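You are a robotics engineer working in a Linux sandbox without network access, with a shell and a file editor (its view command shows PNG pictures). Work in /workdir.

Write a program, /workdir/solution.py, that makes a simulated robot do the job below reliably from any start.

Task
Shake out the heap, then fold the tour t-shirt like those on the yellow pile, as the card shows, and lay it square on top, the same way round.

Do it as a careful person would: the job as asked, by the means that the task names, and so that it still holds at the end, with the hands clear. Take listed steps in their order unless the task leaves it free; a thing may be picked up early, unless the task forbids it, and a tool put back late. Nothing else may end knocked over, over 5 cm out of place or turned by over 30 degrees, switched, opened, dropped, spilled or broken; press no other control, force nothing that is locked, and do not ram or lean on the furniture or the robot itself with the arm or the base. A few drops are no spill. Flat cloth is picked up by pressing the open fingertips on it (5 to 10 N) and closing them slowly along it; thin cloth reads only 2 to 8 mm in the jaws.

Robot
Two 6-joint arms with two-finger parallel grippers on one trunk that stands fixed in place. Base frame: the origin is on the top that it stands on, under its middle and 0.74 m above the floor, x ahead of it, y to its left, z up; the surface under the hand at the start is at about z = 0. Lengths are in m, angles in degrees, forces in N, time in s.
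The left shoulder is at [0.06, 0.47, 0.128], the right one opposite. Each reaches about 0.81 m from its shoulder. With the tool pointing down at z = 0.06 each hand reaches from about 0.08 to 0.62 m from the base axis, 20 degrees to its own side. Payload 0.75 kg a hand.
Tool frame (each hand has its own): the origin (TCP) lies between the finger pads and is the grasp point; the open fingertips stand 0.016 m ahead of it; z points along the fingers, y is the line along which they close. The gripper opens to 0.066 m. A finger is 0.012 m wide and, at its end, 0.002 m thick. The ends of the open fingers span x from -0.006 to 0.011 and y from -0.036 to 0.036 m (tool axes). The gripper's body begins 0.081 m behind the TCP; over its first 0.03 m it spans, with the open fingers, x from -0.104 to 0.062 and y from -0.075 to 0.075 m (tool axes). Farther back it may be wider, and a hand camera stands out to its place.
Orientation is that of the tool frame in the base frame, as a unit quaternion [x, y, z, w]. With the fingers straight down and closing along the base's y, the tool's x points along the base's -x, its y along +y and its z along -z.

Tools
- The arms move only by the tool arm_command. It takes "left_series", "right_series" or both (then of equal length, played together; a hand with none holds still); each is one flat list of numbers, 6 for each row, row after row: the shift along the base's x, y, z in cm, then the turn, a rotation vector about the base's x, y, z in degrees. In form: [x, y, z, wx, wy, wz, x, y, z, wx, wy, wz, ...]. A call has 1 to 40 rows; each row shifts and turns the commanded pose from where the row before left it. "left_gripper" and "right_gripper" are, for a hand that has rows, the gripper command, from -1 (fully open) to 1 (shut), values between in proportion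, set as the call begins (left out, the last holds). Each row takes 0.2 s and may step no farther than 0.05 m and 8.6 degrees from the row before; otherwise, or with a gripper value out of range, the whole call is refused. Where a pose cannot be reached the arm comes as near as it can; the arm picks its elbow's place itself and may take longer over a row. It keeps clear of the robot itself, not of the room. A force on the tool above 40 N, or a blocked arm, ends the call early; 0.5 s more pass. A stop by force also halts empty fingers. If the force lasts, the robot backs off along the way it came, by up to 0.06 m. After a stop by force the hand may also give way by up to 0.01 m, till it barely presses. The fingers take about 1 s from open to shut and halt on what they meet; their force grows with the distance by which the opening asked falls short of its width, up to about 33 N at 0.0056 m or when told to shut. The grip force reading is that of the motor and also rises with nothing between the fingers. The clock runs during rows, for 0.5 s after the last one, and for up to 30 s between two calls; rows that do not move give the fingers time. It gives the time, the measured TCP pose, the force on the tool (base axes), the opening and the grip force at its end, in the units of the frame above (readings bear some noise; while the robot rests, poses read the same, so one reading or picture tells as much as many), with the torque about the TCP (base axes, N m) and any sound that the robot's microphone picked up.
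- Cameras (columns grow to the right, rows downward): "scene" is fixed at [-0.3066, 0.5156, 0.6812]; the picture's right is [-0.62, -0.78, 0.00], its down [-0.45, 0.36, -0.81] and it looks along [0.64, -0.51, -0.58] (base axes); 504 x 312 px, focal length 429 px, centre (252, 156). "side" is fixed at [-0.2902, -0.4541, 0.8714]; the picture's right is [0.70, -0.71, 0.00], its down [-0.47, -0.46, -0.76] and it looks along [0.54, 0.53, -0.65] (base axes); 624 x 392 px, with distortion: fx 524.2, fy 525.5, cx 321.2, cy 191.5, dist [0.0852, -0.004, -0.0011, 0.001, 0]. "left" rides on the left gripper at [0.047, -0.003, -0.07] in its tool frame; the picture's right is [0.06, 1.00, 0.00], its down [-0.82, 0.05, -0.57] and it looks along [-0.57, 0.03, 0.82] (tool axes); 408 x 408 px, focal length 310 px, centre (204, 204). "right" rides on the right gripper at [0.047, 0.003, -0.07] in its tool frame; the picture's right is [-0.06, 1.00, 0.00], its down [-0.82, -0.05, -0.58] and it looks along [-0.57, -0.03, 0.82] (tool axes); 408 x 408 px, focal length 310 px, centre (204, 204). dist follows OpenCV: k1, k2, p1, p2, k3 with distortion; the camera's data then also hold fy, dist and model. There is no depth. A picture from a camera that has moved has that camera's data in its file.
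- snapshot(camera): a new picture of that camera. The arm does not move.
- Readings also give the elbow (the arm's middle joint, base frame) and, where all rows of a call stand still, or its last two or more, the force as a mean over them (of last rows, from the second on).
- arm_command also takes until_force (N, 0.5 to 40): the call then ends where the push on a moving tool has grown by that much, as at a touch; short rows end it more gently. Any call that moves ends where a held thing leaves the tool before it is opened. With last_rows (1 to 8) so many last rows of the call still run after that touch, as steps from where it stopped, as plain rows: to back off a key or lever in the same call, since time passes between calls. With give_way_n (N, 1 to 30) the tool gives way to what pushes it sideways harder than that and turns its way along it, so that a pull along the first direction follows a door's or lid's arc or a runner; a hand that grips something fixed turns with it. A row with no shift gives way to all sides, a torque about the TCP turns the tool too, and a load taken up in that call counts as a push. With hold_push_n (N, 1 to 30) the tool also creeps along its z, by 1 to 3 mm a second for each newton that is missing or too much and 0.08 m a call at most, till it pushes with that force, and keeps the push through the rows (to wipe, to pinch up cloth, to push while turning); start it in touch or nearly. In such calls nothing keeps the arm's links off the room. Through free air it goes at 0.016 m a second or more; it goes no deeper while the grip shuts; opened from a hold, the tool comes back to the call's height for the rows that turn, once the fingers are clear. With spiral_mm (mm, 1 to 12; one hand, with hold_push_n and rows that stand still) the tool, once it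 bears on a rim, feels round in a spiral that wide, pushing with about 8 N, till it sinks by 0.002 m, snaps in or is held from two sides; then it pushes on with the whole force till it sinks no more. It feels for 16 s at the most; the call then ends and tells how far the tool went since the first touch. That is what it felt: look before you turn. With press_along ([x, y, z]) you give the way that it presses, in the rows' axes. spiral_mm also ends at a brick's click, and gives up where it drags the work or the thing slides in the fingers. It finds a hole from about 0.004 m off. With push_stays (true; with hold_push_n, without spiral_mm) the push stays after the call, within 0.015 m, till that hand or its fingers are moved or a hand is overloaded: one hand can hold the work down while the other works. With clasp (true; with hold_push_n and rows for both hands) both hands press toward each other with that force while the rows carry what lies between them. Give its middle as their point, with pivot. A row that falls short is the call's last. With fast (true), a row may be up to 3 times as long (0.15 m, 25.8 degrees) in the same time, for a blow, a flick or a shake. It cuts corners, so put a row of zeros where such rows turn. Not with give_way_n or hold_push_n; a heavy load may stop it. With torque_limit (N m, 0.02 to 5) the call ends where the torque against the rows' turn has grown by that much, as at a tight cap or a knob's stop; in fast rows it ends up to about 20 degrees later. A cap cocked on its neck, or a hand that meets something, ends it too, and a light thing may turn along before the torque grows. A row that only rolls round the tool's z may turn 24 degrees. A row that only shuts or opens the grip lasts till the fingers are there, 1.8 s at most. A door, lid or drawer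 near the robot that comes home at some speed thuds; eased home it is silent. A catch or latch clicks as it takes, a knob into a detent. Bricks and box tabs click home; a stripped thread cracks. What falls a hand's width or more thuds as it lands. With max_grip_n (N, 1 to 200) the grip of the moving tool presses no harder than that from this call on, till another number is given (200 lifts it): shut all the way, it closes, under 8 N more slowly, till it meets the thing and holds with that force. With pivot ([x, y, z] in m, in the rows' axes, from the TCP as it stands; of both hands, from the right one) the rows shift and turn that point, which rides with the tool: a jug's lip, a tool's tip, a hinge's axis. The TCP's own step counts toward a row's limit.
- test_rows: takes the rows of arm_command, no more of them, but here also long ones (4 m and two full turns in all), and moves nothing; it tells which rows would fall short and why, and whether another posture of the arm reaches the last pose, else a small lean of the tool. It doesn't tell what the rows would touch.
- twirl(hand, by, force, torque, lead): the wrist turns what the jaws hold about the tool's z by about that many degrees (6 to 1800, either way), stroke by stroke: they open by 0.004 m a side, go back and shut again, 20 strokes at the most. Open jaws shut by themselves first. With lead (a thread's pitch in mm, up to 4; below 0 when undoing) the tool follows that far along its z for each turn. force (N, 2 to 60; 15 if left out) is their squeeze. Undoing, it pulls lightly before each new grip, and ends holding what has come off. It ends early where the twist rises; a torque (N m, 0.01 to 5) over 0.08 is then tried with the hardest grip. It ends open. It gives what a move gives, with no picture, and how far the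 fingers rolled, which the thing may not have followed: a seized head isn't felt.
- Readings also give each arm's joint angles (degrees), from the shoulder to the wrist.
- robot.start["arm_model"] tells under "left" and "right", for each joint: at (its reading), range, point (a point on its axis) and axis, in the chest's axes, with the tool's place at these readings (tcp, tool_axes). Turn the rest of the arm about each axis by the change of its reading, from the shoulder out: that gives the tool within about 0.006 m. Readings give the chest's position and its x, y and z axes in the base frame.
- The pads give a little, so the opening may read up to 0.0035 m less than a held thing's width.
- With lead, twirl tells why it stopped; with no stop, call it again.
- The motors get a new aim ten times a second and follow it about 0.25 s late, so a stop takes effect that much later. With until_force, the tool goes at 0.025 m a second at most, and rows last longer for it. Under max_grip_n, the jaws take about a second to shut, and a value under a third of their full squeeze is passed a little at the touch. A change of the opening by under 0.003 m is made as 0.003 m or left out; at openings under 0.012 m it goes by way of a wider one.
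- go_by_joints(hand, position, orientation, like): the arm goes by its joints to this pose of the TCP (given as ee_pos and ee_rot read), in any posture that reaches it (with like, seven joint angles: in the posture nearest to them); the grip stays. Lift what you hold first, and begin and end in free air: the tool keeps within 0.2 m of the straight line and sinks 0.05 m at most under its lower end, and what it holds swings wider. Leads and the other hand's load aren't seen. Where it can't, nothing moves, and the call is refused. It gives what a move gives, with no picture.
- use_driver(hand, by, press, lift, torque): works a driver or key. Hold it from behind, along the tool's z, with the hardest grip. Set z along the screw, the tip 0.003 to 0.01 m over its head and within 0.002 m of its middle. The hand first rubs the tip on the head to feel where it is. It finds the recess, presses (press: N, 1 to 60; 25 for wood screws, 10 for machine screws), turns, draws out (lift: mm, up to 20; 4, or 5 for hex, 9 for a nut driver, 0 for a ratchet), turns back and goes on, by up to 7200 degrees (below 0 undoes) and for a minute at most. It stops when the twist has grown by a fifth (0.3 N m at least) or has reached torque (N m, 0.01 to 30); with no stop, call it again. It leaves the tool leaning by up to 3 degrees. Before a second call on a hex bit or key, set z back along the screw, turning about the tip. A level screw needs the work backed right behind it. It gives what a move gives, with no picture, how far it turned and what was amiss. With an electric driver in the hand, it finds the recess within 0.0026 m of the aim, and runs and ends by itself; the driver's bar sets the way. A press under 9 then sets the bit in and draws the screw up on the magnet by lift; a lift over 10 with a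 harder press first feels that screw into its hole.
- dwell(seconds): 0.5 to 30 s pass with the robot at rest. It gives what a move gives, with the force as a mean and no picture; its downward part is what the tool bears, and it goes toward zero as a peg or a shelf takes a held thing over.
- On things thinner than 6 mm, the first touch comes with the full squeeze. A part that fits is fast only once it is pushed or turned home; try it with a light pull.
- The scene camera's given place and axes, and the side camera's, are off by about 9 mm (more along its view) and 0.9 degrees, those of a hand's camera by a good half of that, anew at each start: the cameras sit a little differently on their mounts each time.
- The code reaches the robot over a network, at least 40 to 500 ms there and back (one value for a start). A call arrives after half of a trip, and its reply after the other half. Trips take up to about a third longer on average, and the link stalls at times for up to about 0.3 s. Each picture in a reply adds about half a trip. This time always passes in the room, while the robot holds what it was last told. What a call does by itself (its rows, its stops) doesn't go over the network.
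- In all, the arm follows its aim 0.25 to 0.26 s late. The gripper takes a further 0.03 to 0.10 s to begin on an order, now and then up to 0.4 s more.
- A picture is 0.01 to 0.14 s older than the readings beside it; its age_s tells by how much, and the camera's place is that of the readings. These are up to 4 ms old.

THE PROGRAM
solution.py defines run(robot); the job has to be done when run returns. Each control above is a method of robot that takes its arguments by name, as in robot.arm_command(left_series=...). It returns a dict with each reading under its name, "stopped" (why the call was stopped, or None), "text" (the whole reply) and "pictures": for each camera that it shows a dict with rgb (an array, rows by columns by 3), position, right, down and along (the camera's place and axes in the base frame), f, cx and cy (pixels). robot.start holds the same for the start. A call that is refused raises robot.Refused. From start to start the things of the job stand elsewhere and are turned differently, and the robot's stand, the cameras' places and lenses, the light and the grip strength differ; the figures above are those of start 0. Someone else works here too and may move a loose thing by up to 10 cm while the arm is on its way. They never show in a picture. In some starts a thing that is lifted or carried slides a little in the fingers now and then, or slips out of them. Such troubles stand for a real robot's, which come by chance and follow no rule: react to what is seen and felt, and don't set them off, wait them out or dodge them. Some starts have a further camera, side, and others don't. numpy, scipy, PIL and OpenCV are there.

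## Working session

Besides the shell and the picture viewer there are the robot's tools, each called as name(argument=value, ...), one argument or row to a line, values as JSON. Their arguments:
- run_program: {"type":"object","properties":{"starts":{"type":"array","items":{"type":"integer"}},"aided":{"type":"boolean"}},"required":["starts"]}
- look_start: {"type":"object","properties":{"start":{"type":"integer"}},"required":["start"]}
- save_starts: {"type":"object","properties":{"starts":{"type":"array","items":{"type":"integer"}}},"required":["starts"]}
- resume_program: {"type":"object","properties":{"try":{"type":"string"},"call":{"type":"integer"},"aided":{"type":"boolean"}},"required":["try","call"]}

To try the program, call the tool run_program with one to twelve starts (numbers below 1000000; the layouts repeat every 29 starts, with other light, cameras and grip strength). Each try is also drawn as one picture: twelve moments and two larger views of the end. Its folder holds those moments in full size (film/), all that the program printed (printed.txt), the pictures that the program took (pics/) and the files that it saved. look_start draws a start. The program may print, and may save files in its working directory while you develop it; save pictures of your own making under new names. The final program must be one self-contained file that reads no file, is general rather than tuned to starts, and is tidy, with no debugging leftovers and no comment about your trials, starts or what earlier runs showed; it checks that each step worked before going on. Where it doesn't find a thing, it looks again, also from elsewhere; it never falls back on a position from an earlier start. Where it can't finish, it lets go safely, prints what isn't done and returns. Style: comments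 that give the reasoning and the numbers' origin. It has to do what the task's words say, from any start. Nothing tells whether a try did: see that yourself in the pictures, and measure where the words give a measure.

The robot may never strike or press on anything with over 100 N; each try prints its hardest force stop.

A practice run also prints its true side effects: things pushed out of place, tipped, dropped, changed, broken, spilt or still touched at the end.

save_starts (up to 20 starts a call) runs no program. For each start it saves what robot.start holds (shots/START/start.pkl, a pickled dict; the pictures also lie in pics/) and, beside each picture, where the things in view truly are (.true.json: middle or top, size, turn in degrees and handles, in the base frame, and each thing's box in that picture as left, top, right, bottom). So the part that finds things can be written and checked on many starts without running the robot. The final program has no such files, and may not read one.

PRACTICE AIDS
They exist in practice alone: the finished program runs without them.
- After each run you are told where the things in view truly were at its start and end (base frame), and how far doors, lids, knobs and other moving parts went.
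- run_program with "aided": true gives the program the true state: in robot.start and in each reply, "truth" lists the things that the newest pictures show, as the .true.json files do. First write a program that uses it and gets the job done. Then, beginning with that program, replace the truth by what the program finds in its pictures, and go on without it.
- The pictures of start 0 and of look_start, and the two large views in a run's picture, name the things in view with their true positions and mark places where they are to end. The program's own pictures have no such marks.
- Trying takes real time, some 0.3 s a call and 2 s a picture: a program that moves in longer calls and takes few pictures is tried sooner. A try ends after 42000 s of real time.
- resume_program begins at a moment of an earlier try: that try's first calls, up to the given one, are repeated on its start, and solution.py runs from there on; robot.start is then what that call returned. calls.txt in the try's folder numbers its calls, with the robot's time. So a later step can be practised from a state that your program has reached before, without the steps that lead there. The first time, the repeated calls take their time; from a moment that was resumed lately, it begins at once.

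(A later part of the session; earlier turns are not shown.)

View /workdir/view/a.jpg

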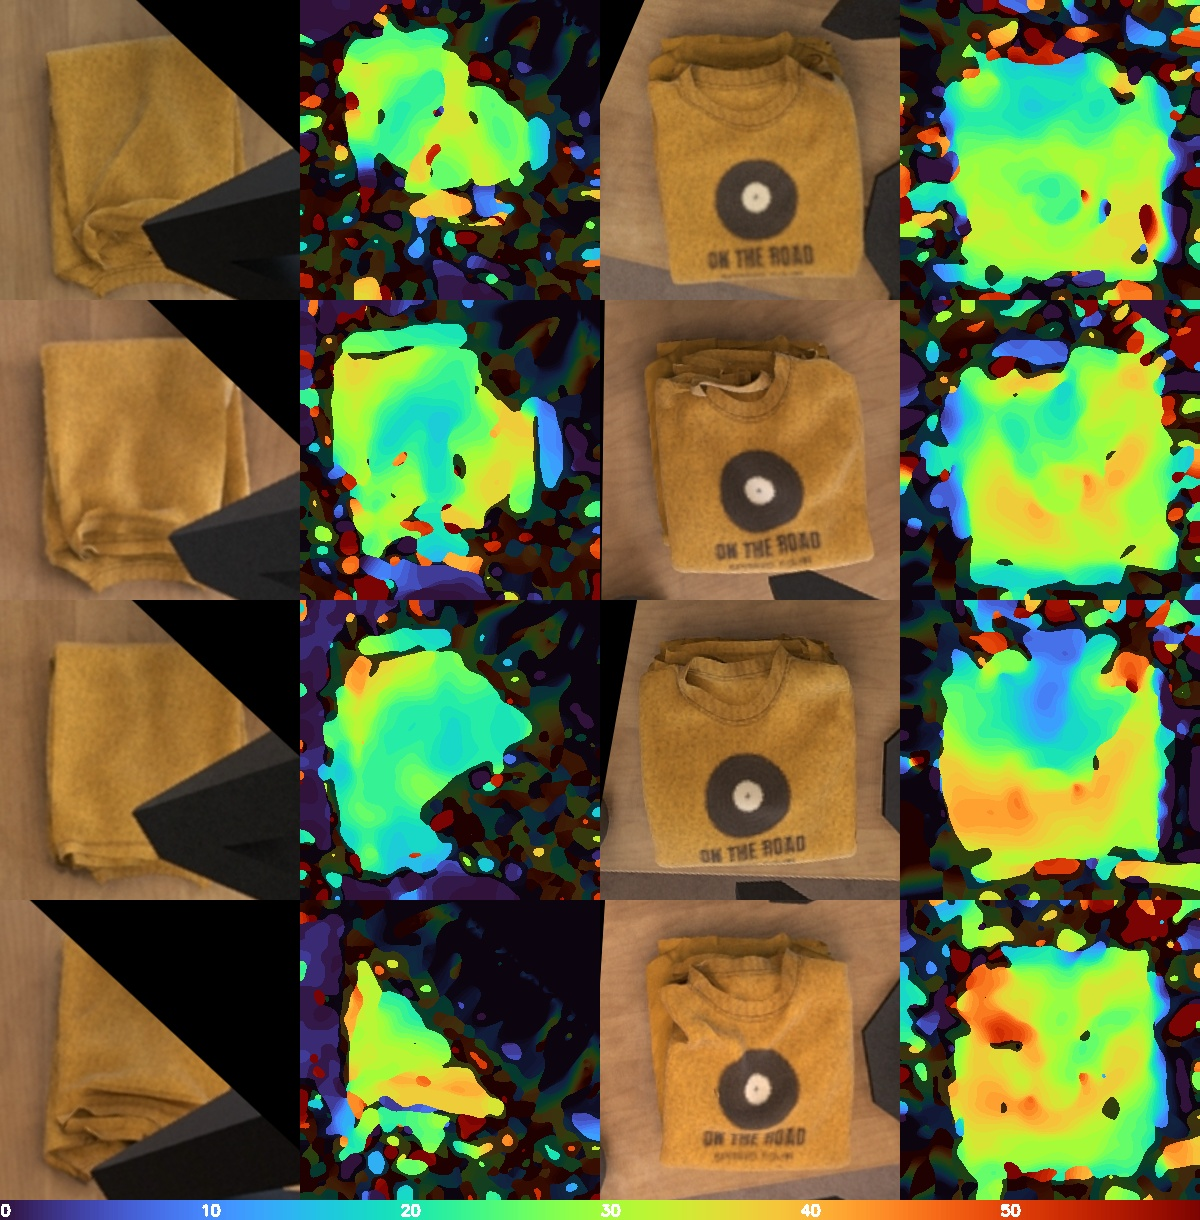

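```bash
cd /workdir; wc -l src/*.py; cat src/10_kin.py src/20_cam.py src/30_arms.py
```

```text
  172 src/10_kin.py
  242 src/20_cam.py
  216 src/30_arms.py
  253 src/40_see.py
   76 src/50_table.py
  205 src/60_hands.py
  127 src/70_job.py
  286 src/72_spread.py
  117 src/74_fold.py
   84 src/76_stack.py
   25 src/78_run.py
 1803 total
import itertools

import cv2
import numpy as np
from scipy.spatial import cKDTree
from scipy.spatial.transform import Rotation

HANDS = ("left", "right")
OTHER = {"left": "right", "right": "left"}
UP = np.array([0.0, 0.0, 1.0])


class Trouble(Exception):
    """A step did not have the effect that it should have had."""


class Missed(Trouble):
    """A pinch did not take what it was meant to; the shirt still lies as it lay."""


def retried(step, choices=range(3)):
    """Run a step with one choice after the other, as long as its pinch misses."""
    for choice in choices[:-1]:
        try:
            return step(choice)
        except Missed:
            continue
    return step(choices[-1])


# ---------------------------------------------------------------- geometry

def rx(deg):
    c, s = np.cos(np.radians(deg)), np.sin(np.radians(deg))
    return np.array([[1, 0, 0], [0, c, -s], [0, s, c]])


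def ry(deg):
    c, s = np.cos(np.radians(deg)), np.sin(np.radians(deg))
    return np.array([[c, 0, s], [0, 1, 0], [-s, 0, c]])


def rz(deg):
    c, s = np.cos(np.radians(deg)), np.sin(np.radians(deg))
    return np.array([[c, -s, 0], [s, c, 0], [0, 0, 1]])


def turn(vector):
    """Rotation matrix of a rotation vector in degrees."""
    return cv2.Rodrigues(np.radians(np.asarray(vector, float)))[0]


def turn_vector(matrix):
    return Rotation.from_matrix(matrix).as_rotvec(degrees=True)


def unit(v):
    v = np.asarray(v, float)
    return v / np.maximum(np.linalg.norm(v, axis=-1, keepdims=True), 1e-12)


def length(v):
    return np.linalg.norm(v, axis=-1)


def heading(v):
    return np.degrees(np.arctan2(v[1], v[0]))


def toward(deg):
    return rz(deg)[:2, 0]


def wrap(deg):
    return (deg + 180) % 360 - 180


def at(xy, z):
    return np.array([xy[0], xy[1], z], float)


# -------------------------------------------------------------- kinematics
# Link lengths, the upper arm's crank angle and the joint ranges are those of
# robot.start["arm_model"], less its third joint, which is locked. The elbow
# alone has less room than given there: it folds to 153 degrees.

SHOULDER = {"left": np.array([0.06, 0.47, 0.128]), "right": np.array([0.06, -0.47, 0.128])}
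UPPER_ARM, FOREARM, HAND, CRANK = 0.3059, 0.300, 0.1997, 11.25
JOINT_LOW = np.array([-175.0, -104, 2, -175, -105, -175])
JOINT_HIGH = np.array([175.0, 70, 153, 175, 126, 175])
FLANGE = np.array([[0.0, 0, 1], [0, 1, 0], [-1, 0, 0]])
TIP = 0.016          # the fingertips stand this far ahead of the TCP
FULL_OPENING = 0.066


def links(hand, q):
    """Elbow, wrist, TCP and tool axes at the joint angles q (right-handed on both arms)."""
    fore = rz(q[0]) @ ry(q[1] + q[2] - 90)
    elbow = SHOULDER[hand] + rz(q[0]) @ ry(q[1] + CRANK)[:, 2] * UPPER_ARM
    wrist = elbow + fore[:, 0] * FOREARM
    axes = fore @ rx(q[3]) @ ry(q[4]) @ rx(q[5]) @ FLANGE
    return elbow, wrist, wrist + axes[:, 2] * HAND, axes


def joints(hand, pos, axes):
    """Joint angles for a pose, elbow up and wrist bent forward; beyond reach, the arm is straight."""
    w = pos - axes[:, 2] * HAND - SHOULDER[hand]
    d = np.clip(length(w), 0.05, UPPER_ARM + FOREARM - 1e-6)
    raised = np.arccos((UPPER_ARM**2 + d * d - FOREARM**2) / (2 * UPPER_ARM * d))
    shoulder = np.degrees(np.arctan2(length(w[:2]), w[2]) - raised) - CRANK
    elbow = np.degrees(np.arccos((d * d - UPPER_ARM**2 - FOREARM**2) / (2 * UPPER_ARM * FOREARM))) + CRANK
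    m = (rz(heading(w)) @ ry(shoulder + elbow - 90)).T @ axes @ FLANGE.T
    wrist = [np.arctan2(m[1, 0], -m[2, 0]), np.arccos(np.clip(m[0, 0], -1, 1)), np.arctan2(m[0, 1], m[0, 2])]
    return np.array([heading(w), shoulder, elbow, *np.degrees(wrist)])


# A pose is [x, y, z, out, side, roll]: the TCP, how far the fingers lean from straight down
# (away from the shoulder, and to the left of that) and their roll; at roll 0 they close across
# the arm's own upright plane. Straight lines between such poses never wind the wrist up.

DOWN = ry(90) @ FLANGE
WRIST_REACH = UPPER_ARM + FOREARM - 0.018     # a quite straight elbow follows badly
WRIST_NEAR = 0.216      # with the elbow folded to 3 degrees from its stop


def place(point, out=0.0, side=0.0, roll=0.0):
    return np.r_[point, out, side, roll].astype(float)


def bearing(hand, point):
    return heading(np.asarray(point)[:2] - SHOULDER[hand][:2])


def axes_of(hand, pose):
    return rz(bearing(hand, pose)) @ turn((pose[4], -pose[3], 0)) @ DOWN @ rz(pose[5])


def pose_of(hand, pos, axes):
    local = rz(-bearing(hand, pos)) @ axes
    lean = unit(np.cross(-UP, local[:, 2])) * np.degrees(np.arccos(np.clip(-local[2, 2], -1, 1)))
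    return place(pos, -lean[1], lean[0], heading((DOWN.T @ turn(-lean) @ local)[:, 0]))


def beyond(hand, pose, count=6):
    """How far a pose is out of reach in metres; a degree past the range of the first joints counts 1 mm."""
    axes = axes_of(hand, pose)
    q = joints(hand, pose[:3], axes)
    past = np.maximum(JOINT_LOW + 3 - q, q - JOINT_HIGH + 3)[:count].max()
    return max(length(pose[:3] - axes[:, 2] * HAND - SHOULDER[hand]) - WRIST_REACH, past / 1000, 0)


def cramped(hand, pose):
    """Whether the fingers point out so far that the wrist is too near the shoulder, or nearly straight."""
    axes, outward = axes_of(hand, pose), pose[:3] - SHOULDER[hand]
    wrist, q = outward - axes[:, 2] * HAND, joints(hand, pose[:3], axes)
    return length(wrist) < WRIST_NEAR or wrist[:2] @ unit(outward[:2]) < 0.055 or q[4] * np.cos(np.radians(q[3])) < 18


def eased(hand, pose):
    """The pose, leaning as much out or in as its place calls for, rolled within range, or else drawn in."""
    pose = np.array(pose, float)
    while beyond(hand, pose, 5) > 0 and not cramped(hand, pose):
        pose[3] += 1
    while cramped(hand, pose) and pose[3] > -50:
        pose[3] -= 1
    rolled = pose[5] + wrap(joints(hand, pose[:3], axes_of(hand, pose))[5] - pose[5])
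    pose[5] += np.clip(rolled, -170, 170) - rolled
    for _ in range(25):
        if beyond(hand, pose, 5) == 0:
            break
        pose[:3] -= 0.004 * unit(pose[:3] - axes_of(hand, pose)[:, 2] * HAND - SHOULDER[hand])
    return pose
# ----------------------------------------------------------------- cameras

# The hand cameras' nominal place and axes (right, down, along) in the tool frame.
MOUNT = {hand: (np.array([0.047, -0.003 * s, -0.070]), rz(-3.46 * s) @ ry(-35.07) @ rz(90))
         for hand, s in (("left", 1), ("right", -1))}

# Maps of the table top: rows run toward -x, columns toward -y, over all that the hands reach.
CELL = 0.002
MAP_CORNER = np.array([0.76, 0.70])
MAP_SHAPE = (440, 640)


def map_xy(cells):
    """Table coordinates of map cells given as (column, row)."""
    return MAP_CORNER - CELL * np.asarray(cells, float)[..., ::-1]


def map_cell(xy):
    return ((MAP_CORNER - np.asarray(xy, float)[..., :2]) / CELL)[..., ::-1]


class Picture:
    """A picture without lens distortion, with the pose of its camera as given and as corrected."""

    def __init__(self, name, data, opening=FULL_OPENING):
        self.name, self.opening = name, opening
        # Pixel centres lie at whole numbers here, so the given centre moves by half a pixel.
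        self.lens = np.array([[data["f"], 0, data["cx"] - 0.5],
                              [0, data.get("fy", data["f"]), data["cy"] - 0.5], [0, 0, 1]])
        self.rgb = np.ascontiguousarray(data["rgb"], dtype=np.uint8)
        if data.get("dist") is not None:
            self.rgb = cv2.undistort(self.rgb, self.lens, np.asarray(data["dist"], float))
        u, _, vt = np.linalg.svd(np.column_stack([data["right"], data["down"], data["along"]]))
        self.given = np.asarray(data["position"], float), u @ vt
        self.pos, self.axes = self.given

    def project(self, points):
        p = (np.asarray(points) - self.pos) @ self.axes @ self.lens.T
        return p[..., :2] / np.maximum(p[..., 2:], 1e-4)

    def rays(self, pixels):
        p = (np.asarray(pixels, float) - self.lens[:2, 2]) / np.diag(self.lens)[:2]
        return p @ self.axes[:, :2].T + self.axes[:, 2]

    def on_plane(self, pixels, point=(0, 0, 0), normal=UP):
        d = self.rays(pixels)
        return self.pos + d * ((point - self.pos) @ normal / (d @ normal))[..., None]

    def onto(self, image, origin, column_step, row_step, shape):
        """The image as it falls on a plane in the room; nothing from behind the camera."""
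        h = self.lens @ self.axes.T @ np.column_stack([column_step, row_step, origin - self.pos])
        out = cv2.warpPerspective(image, h, shape[::-1], flags=cv2.INTER_LINEAR | cv2.WARP_INVERSE_MAP)
        out[h[2, 0] * np.arange(shape[1]) + h[2, 1] * np.arange(shape[0])[:, None] + h[2, 2] < 0.02] = 0
        return out

    def on_map(self, image, z=0.0):
        return self.onto(image, at(MAP_CORNER, z), (0, -CELL, 0), (-CELL, 0, 0), MAP_SHAPE)


def blur(image, sigma):
    return cv2.GaussianBlur(np.asarray(image, np.float32), (0, 0), sigma)


def disc(radius):
    return cv2.getStructuringElement(cv2.MORPH_ELLIPSE, (2 * radius + 1, 2 * radius + 1))


def grow(mask, radius):
    return cv2.dilate(mask.astype(np.uint8), disc(radius)) > 0


def shrink(mask, radius):
    return cv2.erode(mask.astype(np.uint8), disc(radius)) > 0


def grain(picture):
    """The wood's grain as a map of even contrast, and where bare wood is seen."""
    top = picture.on_map(picture.rgb).astype(np.float32) + 1
    soft = blur(top, 1)
    saturation = 1 - soft[..., 2] / soft[..., 0]
    # Robot, card and floor are grey; of the rest, the wood is the least saturated large part.
    wood = (saturation > 0.25) & (soft[..., 0] > 50)
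    if wood.any():
        wood &= abs(saturation - np.percentile(saturation[wood], 35)) < 0.1
    wood = shrink(wood, 3).astype(np.float32)
    shade = np.log(top[..., 1] + top[..., 2] + top[..., 0]) * wood
    band = (blur(shade, 0.9) / (blur(wood, 0.9) + 1e-3) - blur(shade, 4) / (blur(wood, 4) + 1e-3)) * wood
    return band / np.sqrt(cv2.blur(band * band, (27, 27)) + 1e-5), wood


def grain_matches(first, second, search, most=40, half=24):
    """Table points in two grain maps that show the same patch of wood, search cells apart at most."""
    shared = cv2.blur(first[1] * second[1], (2 * half, 2 * half))
    edge = half + search
    spots = np.argwhere(shared[edge:-edge:half, edge:-edge:half] > 0.75) * half + edge
    found = []
    for r, c in spots[np.linspace(0, len(spots) - 1, min(most, len(spots))).astype(int)]:
        score = cv2.matchTemplate(second[0][r - edge:r + edge, c - edge:c + edge],
                                  first[0][r - half:r + half, c - half:c + half], cv2.TM_CCOEFF_NORMED)
        i, j = np.unravel_index(score.argmax(), score.shape)
        if score[i, j] > 0.5 and 0 < min(i, j) and max(i, j) < 2 * search:
            peak = [0.5 * (s[0] - s[2]) / (s[0] - 2 * s[1] + s[2] - 1e-9)
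                    for s in (score[i, j - 1:j + 2], score[i - 1:i + 2, j])]
            found.append([at(map_xy((c, r)), 0), at(map_xy(np.array([c + j, r + i]) - search + peak), 0)])
    return np.array(found).reshape(-1, 2, 3)


def table_point_slopes(picture, pixels):
    """Table points under pixels, and their change with the camera's shift (m) and turn (degrees)."""
    points = picture.on_plane(pixels)
    arm = points - picture.pos
    moved = np.concatenate([np.broadcast_to(np.eye(3), (len(arm), 3, 3)),
                            np.radians(np.cross(np.eye(3), arm[:, None]))], axis=1)
    slopes = moved[..., :2] - moved[..., 2:] * (arm[:, None, :2] / arm[:, None, 2:])
    return points[:, :2], slopes.transpose(0, 2, 1)


def fingertip_pixels(pictures):
    """For each open finger, the innermost column and the topmost row of its dark outline."""
    red = np.median([p.rgb[..., 0] for p in pictures], axis=0).astype(np.float32)
    # Open fingers come in from both sides at mid height and leave the middle free.
    level = (np.median(red[100:180, 140:270]) + np.median(red[190:230, np.r_[15:45, 363:393]])) / 2
    parts = cv2.connectedComponents((cv2.resize(red, None, fx=4, fy=4) < level).astype(np.uint8))[1]
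    found = []
    for sign, column in ((1, 30), (-1, 378)):
        v, u = (np.array(np.nonzero(parts == parts[4 * 205, 4 * column])) + 0.5) / 4 - 0.5
        found += [sign * np.sort(sign * u)[-20:].mean(), np.sort(v)[:20].mean()]
    return np.array(found)


class Calibration:
    """What is off in the arms' readings and the cameras' mounts, found from the wood's grain.

    All cameras see the same table top, so all their maps of it have to agree. The
    unknowns of an arm are its joints' zeros, a shift of the whole arm and its
    camera's mount; those of a fixed camera are its shift and turn. Their spreads (degrees
    and metres) follow the tolerances in the robot's description.
    """
    ARM_SPREAD = np.r_[0.4, 0.25, 0.25, 2.5, 1.5, 1.5, [0.0015] * 3, [0.005] * 3, [0.4] * 3]
    FIXED_SPREAD = np.r_[[0.007] * 3, [0.7] * 3]
    PLAY = np.r_[[0.0005] * 3, [0.1] * 3]     # what is left over in any one hand picture

    def __init__(self, names):
        self.errors = {n: np.zeros(len(self.ARM_SPREAD) if n in HANDS else 6) for n in names}

    def true_tool(self, hand, pos, axes, e=None):
        """Where the tool truly is when it reads pos and axes."""
        e = self.errors[hand] if e is None else e
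        q = joints(hand, pos, axes)
        true_pos, true_axes = links(hand, q + e[:6])[2:]
        return pos + true_pos - links(hand, q)[2] + e[6:9], true_axes

    def reading_for(self, hand, pos, axes):
        """What the tool has to read in order to be truly at pos and axes."""
        read_pos, read_axes = pos, axes
        for _ in range(2):
            got_pos, got_axes = self.true_tool(hand, read_pos, read_axes)
            read_pos, read_axes = read_pos + pos - got_pos, axes @ got_axes.T @ read_axes
        return read_pos, read_axes

    def mount(self, hand, e=None):
        e = self.errors[hand] if e is None else e
        return MOUNT[hand][0] + e[9:12], turn(e[12:]) @ MOUNT[hand][1]

    def camera(self, picture, e=None):
        e = self.errors[picture.name] if e is None else e
        pos, axes = picture.given
        if picture.name not in HANDS:
            return pos + e[:3], turn(e[3:]) @ axes
        tool = axes @ MOUNT[picture.name][1].T
        pos, tool = self.true_tool(picture.name, pos - tool @ MOUNT[picture.name][0], tool, e)
        offset, axes = self.mount(picture.name, e)
        return pos + tool @ offset, tool @ axes

    def correct(self, picture):
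        picture.pos, picture.axes = self.camera(picture)
        return picture

    def tip_pixels(self, picture, e):
        """What fingertip_pixels should give: the two corners of each finger's 12 mm wide end."""
        offset, axes = self.mount(picture.name, e)
        corners = np.array([[x, y * FULL_OPENING / 2, TIP] for y in (-1, 1) for x in (-0.004, 0.008)])
        p = (corners - offset) @ axes @ picture.lens.T
        return p[[0, 1, 2, 3], [0, 1, 0, 1]] / p[:, 2]

    def fit(self, pictures):
        """Adjust all unknowns to the pictures; returns the number of matches and their median miss."""
        tips = {h: fingertip_pixels([p for p in pictures if p.name == h]) for h in HANDS}
        play = np.zeros((len(pictures), 6))
        # 6 degrees seen from 0.4 m are 21 cells; once roughly fitted, a short search is safer.
        for search in (22, 6):
            maps = [grain(p) for p in pictures]
            pairs = []
            for i, first in enumerate(pictures):
                for j, second in enumerate(pictures[:i]):
                    m = grain_matches(maps[i], maps[j], search)
                    if len(m) > 2:
                        pairs.append((i, first.project(m[:, 0]), j, second.project(m[:, 1])))
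            if not pairs:
                return 0, np.inf
            for tolerance in np.geomspace(search * CELL / 2, 0.001, 5):
                misses = self.improve(pictures, pairs, tips, play, tolerance)
        return len(misses), float(np.median(misses))

    def improve(self, pictures, pairs, tips, play, tolerance):
        """One Gauss-Newton step, in which matches that miss by more than the tolerance count little."""
        names, n = list(self.errors), 6 * len(pictures)
        ends = n + np.cumsum([len(self.errors[k]) for k in names])
        part = {k: slice(end - len(self.errors[k]), end) for k, end in zip(names, ends)}
        spread = np.concatenate([self.PLAY * (1 if p.name in HANDS else 0.01) for p in pictures]
                                + [self.ARM_SPREAD if k in HANDS else self.FIXED_SPREAD for k in names])
        chain = np.eye(n, len(spread)) * spread    # camera poses by unknowns, in units of their spread
        for i, p in enumerate(pictures):
            pos, axes = self.camera(p)
            moved = [self.camera(p, self.errors[p.name] + d) for d in np.diag(0.1 * spread[part[p.name]])]
            chain[6 * i:6 * i + 6, part[p.name]] = 10 * np.hstack(
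                [[m[0] - pos for m in moved], turn_vector([m[1] @ axes.T for m in moved])]).T
        normal, pull, misses = np.zeros((n, n)), np.zeros(n), []
        for i, first, j, second in pairs:
            (a, da), (b, db) = table_point_slopes(pictures[i], first), table_point_slopes(pictures[j], second)
            misses += list(length(a - b))
            weight = 1 / np.hypot(tolerance, length(a - b))
            slopes = (np.concatenate([da, -db], axis=2) * weight[:, None, None]).reshape(-1, 12)
            index = np.r_[6 * i:6 * i + 6, 6 * j:6 * j + 6]
            normal[np.ix_(index, index)] += slopes.T @ slopes
            pull[index] += slopes.T @ ((a - b) * weight[:, None]).ravel()
        state = np.concatenate([play.ravel()] + [self.errors[k] for k in names]) / spread
        normal, pull = chain.T @ normal @ chain + np.eye(len(state)), chain.T @ pull + state
        for hand in HANDS:
            p, e = next(p for p in pictures if p.name == hand), self.errors[hand]
            now = self.tip_pixels(p, e)
            slopes = 10 * np.array([self.tip_pixels(p, e + d) - now for d in np.diag(0.1 * self.ARM_SPREAD)]).T
            if abs(now - tips[hand]).max() < 60:    # farther off than any mount: not the fingers
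                normal[part[hand], part[hand]] += slopes.T @ slopes / 4
                pull[part[hand]] += slopes.T @ (now - tips[hand]) / 4
        state = (state - np.linalg.solve(normal, pull)) * spread
        play[:] = state[:n].reshape(-1, 6)
        self.errors = {k: state[part[k]] for k in names}
        for p, rest in zip(pictures, play):
            pos, axes = self.camera(p)
            p.pos, p.axes = pos + rest[:3], turn(rest[3:]) @ axes
        return misses
# -------------------------------------------------------------------- room

class Room:
    """What the arms have to keep clear of: card, pile, table, the cameras' post and each other."""
    MARGIN, APART = 0.012, 0.02     # from things, and between the arms, of which both may stray
    # Balls (x, y, z, radius in tool axes) that fill the gripper's extents as described.
    GRIPPER = np.array([[0, -0.053, -0.098, 0.022], [0, 0.053, -0.098, 0.022], [0.037, 0, -0.1, 0.025],
                        [-0.078, 0, -0.103, 0.027], [-0.04, 0, -0.108, 0.03], [0, 0, -0.115, 0.037],
                        [0, 0, -0.16, 0.037], [0, -0.035, -0.045, 0.016], [0, 0.035, -0.045, 0.016]])
    # Radii below and above 8 cm; those of an arm's foot take in the margin that the robot keeps from it.
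    POST, ARM_FOOT = (0.05, 0.025), (0.118, 0.092)
    # Small steps of a pose that count alike: leaning is preferred to leaving the place.
    STEPS = np.diag([0.0005, 0.0005, 0, 1, 1, 0])[[0, 1, 3, 4]]

    def __init__(self, solid=((9.0, 9.0, 0.0),)):
        self.solid = cKDTree(solid)

    def balls(self, hand, pose):
        axes = axes_of(hand, pose)
        elbow, wrist = links(hand, joints(hand, pose[:3], axes))[:2]
        return (np.vstack([pose[:3] + self.GRIPPER[:, :3] @ axes.T, np.linspace(wrist, elbow, 10)]),
                np.r_[self.GRIPPER[:, 3], np.full(10, 0.035)])

    def gap(self, poses):
        """The least clearance of one or both arms; the fingertips themselves may touch."""
        balls = {h: self.balls(h, p) for h, p in poses.items()}
        gaps = []
        for hand, (points, radii) in balls.items():
            xy, z = points[:, :2], points[:, 2]
            post = length(xy) - np.where(z < 0.08, *self.POST)
            foot = np.where(z < 0.19, length(xy - SHOULDER[hand][:2]) - np.where(z < 0.08, *self.ARM_FOOT), 1)
            gaps.append((np.min([post, foot, z, self.solid.query(points)[0]], axis=0) - radii).min())
        return min(*gaps, self.between(*balls.values()))

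    @staticmethod
    def between(first, second=None):
        return (length(first[0][:, None] - second[0]) - first[1][:, None] - second[1]).min() if second else np.inf

    def cleared(self, poses, movable):
        """The poses, with those of the movable hands leaned and shifted till they are in reach and clear."""
        poses = {h: eased(h, p) if h in movable else p for h, p in poses.items()}
        for _ in range(12):
            gap = self.gap(poses)
            if gap > self.MARGIN - 0.002:
                break
            gains = np.array([[self.gap({**poses, h: eased(h, poses[h] + s)}) - gap for s in self.STEPS]
                              for h in movable])
            if not gains.any():
                break
            steps = gains * min((self.MARGIN - gap) / (gains**2).sum(), 8 / abs(gains).max())
            poses.update({h: eased(h, poses[h] + s @ self.STEPS) for h, s in zip(movable, steps)})
        return poses


# -------------------------------------------------------------------- arms

ROW = 0.2                           # seconds
PLAIN_ROW, FAST_ROW = (0.049, 8.4), (0.147, 25.0)     # a little under the limits of a row
BRISK, CALM, GENTLE = 0.45, 0.24, 0.12    # speeds in m/s


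class Arms:
    """Both arms, with the poses that they were last sent to, all in true (calibrated) terms."""

    def __init__(self, robot):
        self.robot, self.reply = robot, robot.start
        self.calibration = Calibration(set(robot.start["pictures"]) | set(HANDS))
        self.room = Room()
        self.opening = {h: robot.start[h + "_width"] for h in HANDS}
        self.aim, self.pose, self.adrift = {}, {}, set()
        self.take_readings(HANDS)

    def take_readings(self, hands):
        """After a stop the robot aims at where its hands are, and so must the next rows."""
        for hand in hands:
            self.aim[hand] = (np.array(self.reply[hand + "_ee_pos"], float),
                              Rotation.from_quat(self.reply[hand + "_ee_rot"]).as_matrix())
        self.update_poses()

    def update_poses(self):
        self.pose = {h: pose_of(h, *self.calibration.true_tool(h, *self.aim[h])) for h in HANDS}

    def width(self, hand):
        return self.reply[hand + "_width"]

    def sag(self, hand):
        """How far a hand hangs under its aim: up to 2.5 cm when its arm is stretched out."""
        return self.aim[hand][0][2] - self.reply[hand + "_ee_pos"][2]

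    def holds(self, hand):
        """Empty shut jaws read 0, and cloth in them 2 mm or more."""
        return self.opening[hand] == 0 and self.width(hand) > 0.0007

    def move(self):
        return Move(self)

    def rows_for(self, paths, hands):
        """The aims that make the hands follow their paths, the rows between these, and whether they are fast."""
        aims = {h: [self.aim[h]] + [self.calibration.reading_for(h, p[:3], axes_of(h, p)) for p in paths[h][1:]]
                for h in hands}
        rows = np.array([[np.r_[b[0] - a[0], turn_vector(b[1] @ a[1].T)] for a, b in zip(aim, aim[1:])]
                         for aim in aims.values()])
        steps = np.stack([length(rows[..., :3]), length(rows[..., 3:])], axis=-1).max(axis=0)
        parts = np.maximum(np.ceil((steps / FAST_ROW).max(axis=1)), 1).astype(int)
        rows = np.repeat(rows / parts[:, None], parts, axis=1) * [100, 100, 100, 1, 1, 1]
        calls = [{h + "_series": r[first:first + 40].ravel().round(4).tolist() for h, r in zip(hands, rows)}
                 for first in range(0, rows.shape[1], 40)]
        return aims, calls, bool((steps > PLAIN_ROW).any())

    def in_reach(self, paths, hands):
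        """Whether the robot itself finds that it can follow the paths."""
        return "fall short" not in self.robot.test_rows(**self.rows_for(paths, hands)[1][0])["text"]

    def play(self, paths, openings):
        """Run one row for each pose of the paths; returns why the robot stopped, if it did."""
        hands = [h for h in HANDS if h in openings or np.ptp(paths[h], axis=0).any()] or HANDS
        aims, calls, fast = self.rows_for(paths, hands)
        options = {h + "_gripper": 1 - 2 * w / FULL_OPENING for h, w in openings.items()}
        if fast:
            options["fast"] = True
        self.opening.update(openings)
        for series in calls:
            self.reply = self.robot.arm_command(**series, **options)
            self.adrift.update(h for h in hands if self.reply["stopped"] or h + " hand out of reach" in self.reply["text"])
            if self.reply["stopped"]:
                self.take_readings(hands)
                return self.reply["stopped"]
        for hand in hands:
            self.aim[hand], self.pose[hand] = aims[hand][-1], paths[hand][-1]
            if hand in self.adrift and self.pose[hand][2] > 0.1:
                self.anchor(hand)
        return None

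    def anchor(self, hand):
        """A stop or a row that falls short shifts all later rows; a move by joints sets the aim right again."""
        pos, axes = self.aim[hand]
        try:
            self.reply = self.robot.go_by_joints(
                hand=hand, position=pos.tolist(), orientation=Rotation.from_matrix(axes).as_quat().tolist(),
                like=list(self.reply[hand + "_joint angles"]))
            self.adrift.discard(hand)
        except self.robot.Refused:
            self.take_readings([hand])


class Move:
    """Legs of a movement of both hands, gathered so that they run without a halt between them."""

    def __init__(self, arms):
        self.arms = arms
        self.paths = {h: [arms.pose[h]] for h in HANDS}
        self.last = dict(arms.pose)

    def to(self, goals, speed=BRISK, rows=None):
        """A straight leg to a pose, or to a point with the fingers as they are, for each hand named."""
        room, named = self.arms.room, list(goals)
        self.last.update({h: np.r_[g, self.last[h][len(g):]] for h, g in goals.items()})
        first = {h: path[-1] for h, path in self.paths.items()}
        final = room.cleared({**first, **{h: self.last[h] for h in named}}, named)
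        steps = {h: final[h] - first[h] for h in HANDS}
        if rows is None:
            rows = max(int(np.ceil(max(length(s[:3]) / (speed * ROW), length(s[3:]) / 21, 0.1)))
                       for s in steps.values())
        for k in range(1, rows + 1):
            poses = room.cleared({h: first[h] + steps[h] * k / rows for h in HANDS}, named)
            for hand in HANDS:
                self.paths[hand].append(poses[hand])
        return self

    def straight(self, goals, rows):
        """A leg to poses that are known to be in reach and clear, which are kept to exactly."""
        for hand, path in self.paths.items():
            path += list(np.linspace(path[-1], goals.get(hand, path[-1]), rows + 1)[1:])
        self.last.update(goals)
        return self

    def by(self, shift, hands=HANDS, speed=BRISK, rows=None):
        return self.to({h: self.last[h][:3] + shift for h in hands}, speed, rows)

    def wait(self, seconds):
        for path in self.paths.values():
            path += [path[-1]] * round(seconds / ROW)
        return self

    def in_reach(self):
        return self.arms.in_reach(self.paths, HANDS)

    def run(self, openings=None):
        return self.arms.play(self.paths, openings or {})


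def fingertips(axes, opening):
    """The corners of both fingers' ends, from the TCP."""
    return np.array([[x, y * opening / 2, TIP] for x in (-0.004, 0.008) for y in (-1, 1)]) @ axes.T


def touching(hand, point, axes, opening):
    """The pose with the middle between the fingertips over a point and the lowest of them at its height."""
    tips = fingertips(axes, opening)
    return pose_of(hand, point - at(tips.mean(axis=0), tips[:, 2].min()), axes)


def raised(pose, height):
    return pose + [0, 0, height, 0, 0, 0]


def viewing(hand, point, target, roll):
    """The pose at point, near the roll given, that shows the target just clear of the fingertips."""
    offset, camera = MOUNT[hand]
    axes = axes_of(hand, place(point, roll=roll))
    for _ in range(3):
        sight = unit(target - point - axes @ offset)
        axes = turn(np.degrees(np.cross(axes @ camera @ unit((0, -0.2, 1)), sight))) @ axes
    pose = pose_of(hand, point, axes)
    pose[5] = roll
    return pose
```

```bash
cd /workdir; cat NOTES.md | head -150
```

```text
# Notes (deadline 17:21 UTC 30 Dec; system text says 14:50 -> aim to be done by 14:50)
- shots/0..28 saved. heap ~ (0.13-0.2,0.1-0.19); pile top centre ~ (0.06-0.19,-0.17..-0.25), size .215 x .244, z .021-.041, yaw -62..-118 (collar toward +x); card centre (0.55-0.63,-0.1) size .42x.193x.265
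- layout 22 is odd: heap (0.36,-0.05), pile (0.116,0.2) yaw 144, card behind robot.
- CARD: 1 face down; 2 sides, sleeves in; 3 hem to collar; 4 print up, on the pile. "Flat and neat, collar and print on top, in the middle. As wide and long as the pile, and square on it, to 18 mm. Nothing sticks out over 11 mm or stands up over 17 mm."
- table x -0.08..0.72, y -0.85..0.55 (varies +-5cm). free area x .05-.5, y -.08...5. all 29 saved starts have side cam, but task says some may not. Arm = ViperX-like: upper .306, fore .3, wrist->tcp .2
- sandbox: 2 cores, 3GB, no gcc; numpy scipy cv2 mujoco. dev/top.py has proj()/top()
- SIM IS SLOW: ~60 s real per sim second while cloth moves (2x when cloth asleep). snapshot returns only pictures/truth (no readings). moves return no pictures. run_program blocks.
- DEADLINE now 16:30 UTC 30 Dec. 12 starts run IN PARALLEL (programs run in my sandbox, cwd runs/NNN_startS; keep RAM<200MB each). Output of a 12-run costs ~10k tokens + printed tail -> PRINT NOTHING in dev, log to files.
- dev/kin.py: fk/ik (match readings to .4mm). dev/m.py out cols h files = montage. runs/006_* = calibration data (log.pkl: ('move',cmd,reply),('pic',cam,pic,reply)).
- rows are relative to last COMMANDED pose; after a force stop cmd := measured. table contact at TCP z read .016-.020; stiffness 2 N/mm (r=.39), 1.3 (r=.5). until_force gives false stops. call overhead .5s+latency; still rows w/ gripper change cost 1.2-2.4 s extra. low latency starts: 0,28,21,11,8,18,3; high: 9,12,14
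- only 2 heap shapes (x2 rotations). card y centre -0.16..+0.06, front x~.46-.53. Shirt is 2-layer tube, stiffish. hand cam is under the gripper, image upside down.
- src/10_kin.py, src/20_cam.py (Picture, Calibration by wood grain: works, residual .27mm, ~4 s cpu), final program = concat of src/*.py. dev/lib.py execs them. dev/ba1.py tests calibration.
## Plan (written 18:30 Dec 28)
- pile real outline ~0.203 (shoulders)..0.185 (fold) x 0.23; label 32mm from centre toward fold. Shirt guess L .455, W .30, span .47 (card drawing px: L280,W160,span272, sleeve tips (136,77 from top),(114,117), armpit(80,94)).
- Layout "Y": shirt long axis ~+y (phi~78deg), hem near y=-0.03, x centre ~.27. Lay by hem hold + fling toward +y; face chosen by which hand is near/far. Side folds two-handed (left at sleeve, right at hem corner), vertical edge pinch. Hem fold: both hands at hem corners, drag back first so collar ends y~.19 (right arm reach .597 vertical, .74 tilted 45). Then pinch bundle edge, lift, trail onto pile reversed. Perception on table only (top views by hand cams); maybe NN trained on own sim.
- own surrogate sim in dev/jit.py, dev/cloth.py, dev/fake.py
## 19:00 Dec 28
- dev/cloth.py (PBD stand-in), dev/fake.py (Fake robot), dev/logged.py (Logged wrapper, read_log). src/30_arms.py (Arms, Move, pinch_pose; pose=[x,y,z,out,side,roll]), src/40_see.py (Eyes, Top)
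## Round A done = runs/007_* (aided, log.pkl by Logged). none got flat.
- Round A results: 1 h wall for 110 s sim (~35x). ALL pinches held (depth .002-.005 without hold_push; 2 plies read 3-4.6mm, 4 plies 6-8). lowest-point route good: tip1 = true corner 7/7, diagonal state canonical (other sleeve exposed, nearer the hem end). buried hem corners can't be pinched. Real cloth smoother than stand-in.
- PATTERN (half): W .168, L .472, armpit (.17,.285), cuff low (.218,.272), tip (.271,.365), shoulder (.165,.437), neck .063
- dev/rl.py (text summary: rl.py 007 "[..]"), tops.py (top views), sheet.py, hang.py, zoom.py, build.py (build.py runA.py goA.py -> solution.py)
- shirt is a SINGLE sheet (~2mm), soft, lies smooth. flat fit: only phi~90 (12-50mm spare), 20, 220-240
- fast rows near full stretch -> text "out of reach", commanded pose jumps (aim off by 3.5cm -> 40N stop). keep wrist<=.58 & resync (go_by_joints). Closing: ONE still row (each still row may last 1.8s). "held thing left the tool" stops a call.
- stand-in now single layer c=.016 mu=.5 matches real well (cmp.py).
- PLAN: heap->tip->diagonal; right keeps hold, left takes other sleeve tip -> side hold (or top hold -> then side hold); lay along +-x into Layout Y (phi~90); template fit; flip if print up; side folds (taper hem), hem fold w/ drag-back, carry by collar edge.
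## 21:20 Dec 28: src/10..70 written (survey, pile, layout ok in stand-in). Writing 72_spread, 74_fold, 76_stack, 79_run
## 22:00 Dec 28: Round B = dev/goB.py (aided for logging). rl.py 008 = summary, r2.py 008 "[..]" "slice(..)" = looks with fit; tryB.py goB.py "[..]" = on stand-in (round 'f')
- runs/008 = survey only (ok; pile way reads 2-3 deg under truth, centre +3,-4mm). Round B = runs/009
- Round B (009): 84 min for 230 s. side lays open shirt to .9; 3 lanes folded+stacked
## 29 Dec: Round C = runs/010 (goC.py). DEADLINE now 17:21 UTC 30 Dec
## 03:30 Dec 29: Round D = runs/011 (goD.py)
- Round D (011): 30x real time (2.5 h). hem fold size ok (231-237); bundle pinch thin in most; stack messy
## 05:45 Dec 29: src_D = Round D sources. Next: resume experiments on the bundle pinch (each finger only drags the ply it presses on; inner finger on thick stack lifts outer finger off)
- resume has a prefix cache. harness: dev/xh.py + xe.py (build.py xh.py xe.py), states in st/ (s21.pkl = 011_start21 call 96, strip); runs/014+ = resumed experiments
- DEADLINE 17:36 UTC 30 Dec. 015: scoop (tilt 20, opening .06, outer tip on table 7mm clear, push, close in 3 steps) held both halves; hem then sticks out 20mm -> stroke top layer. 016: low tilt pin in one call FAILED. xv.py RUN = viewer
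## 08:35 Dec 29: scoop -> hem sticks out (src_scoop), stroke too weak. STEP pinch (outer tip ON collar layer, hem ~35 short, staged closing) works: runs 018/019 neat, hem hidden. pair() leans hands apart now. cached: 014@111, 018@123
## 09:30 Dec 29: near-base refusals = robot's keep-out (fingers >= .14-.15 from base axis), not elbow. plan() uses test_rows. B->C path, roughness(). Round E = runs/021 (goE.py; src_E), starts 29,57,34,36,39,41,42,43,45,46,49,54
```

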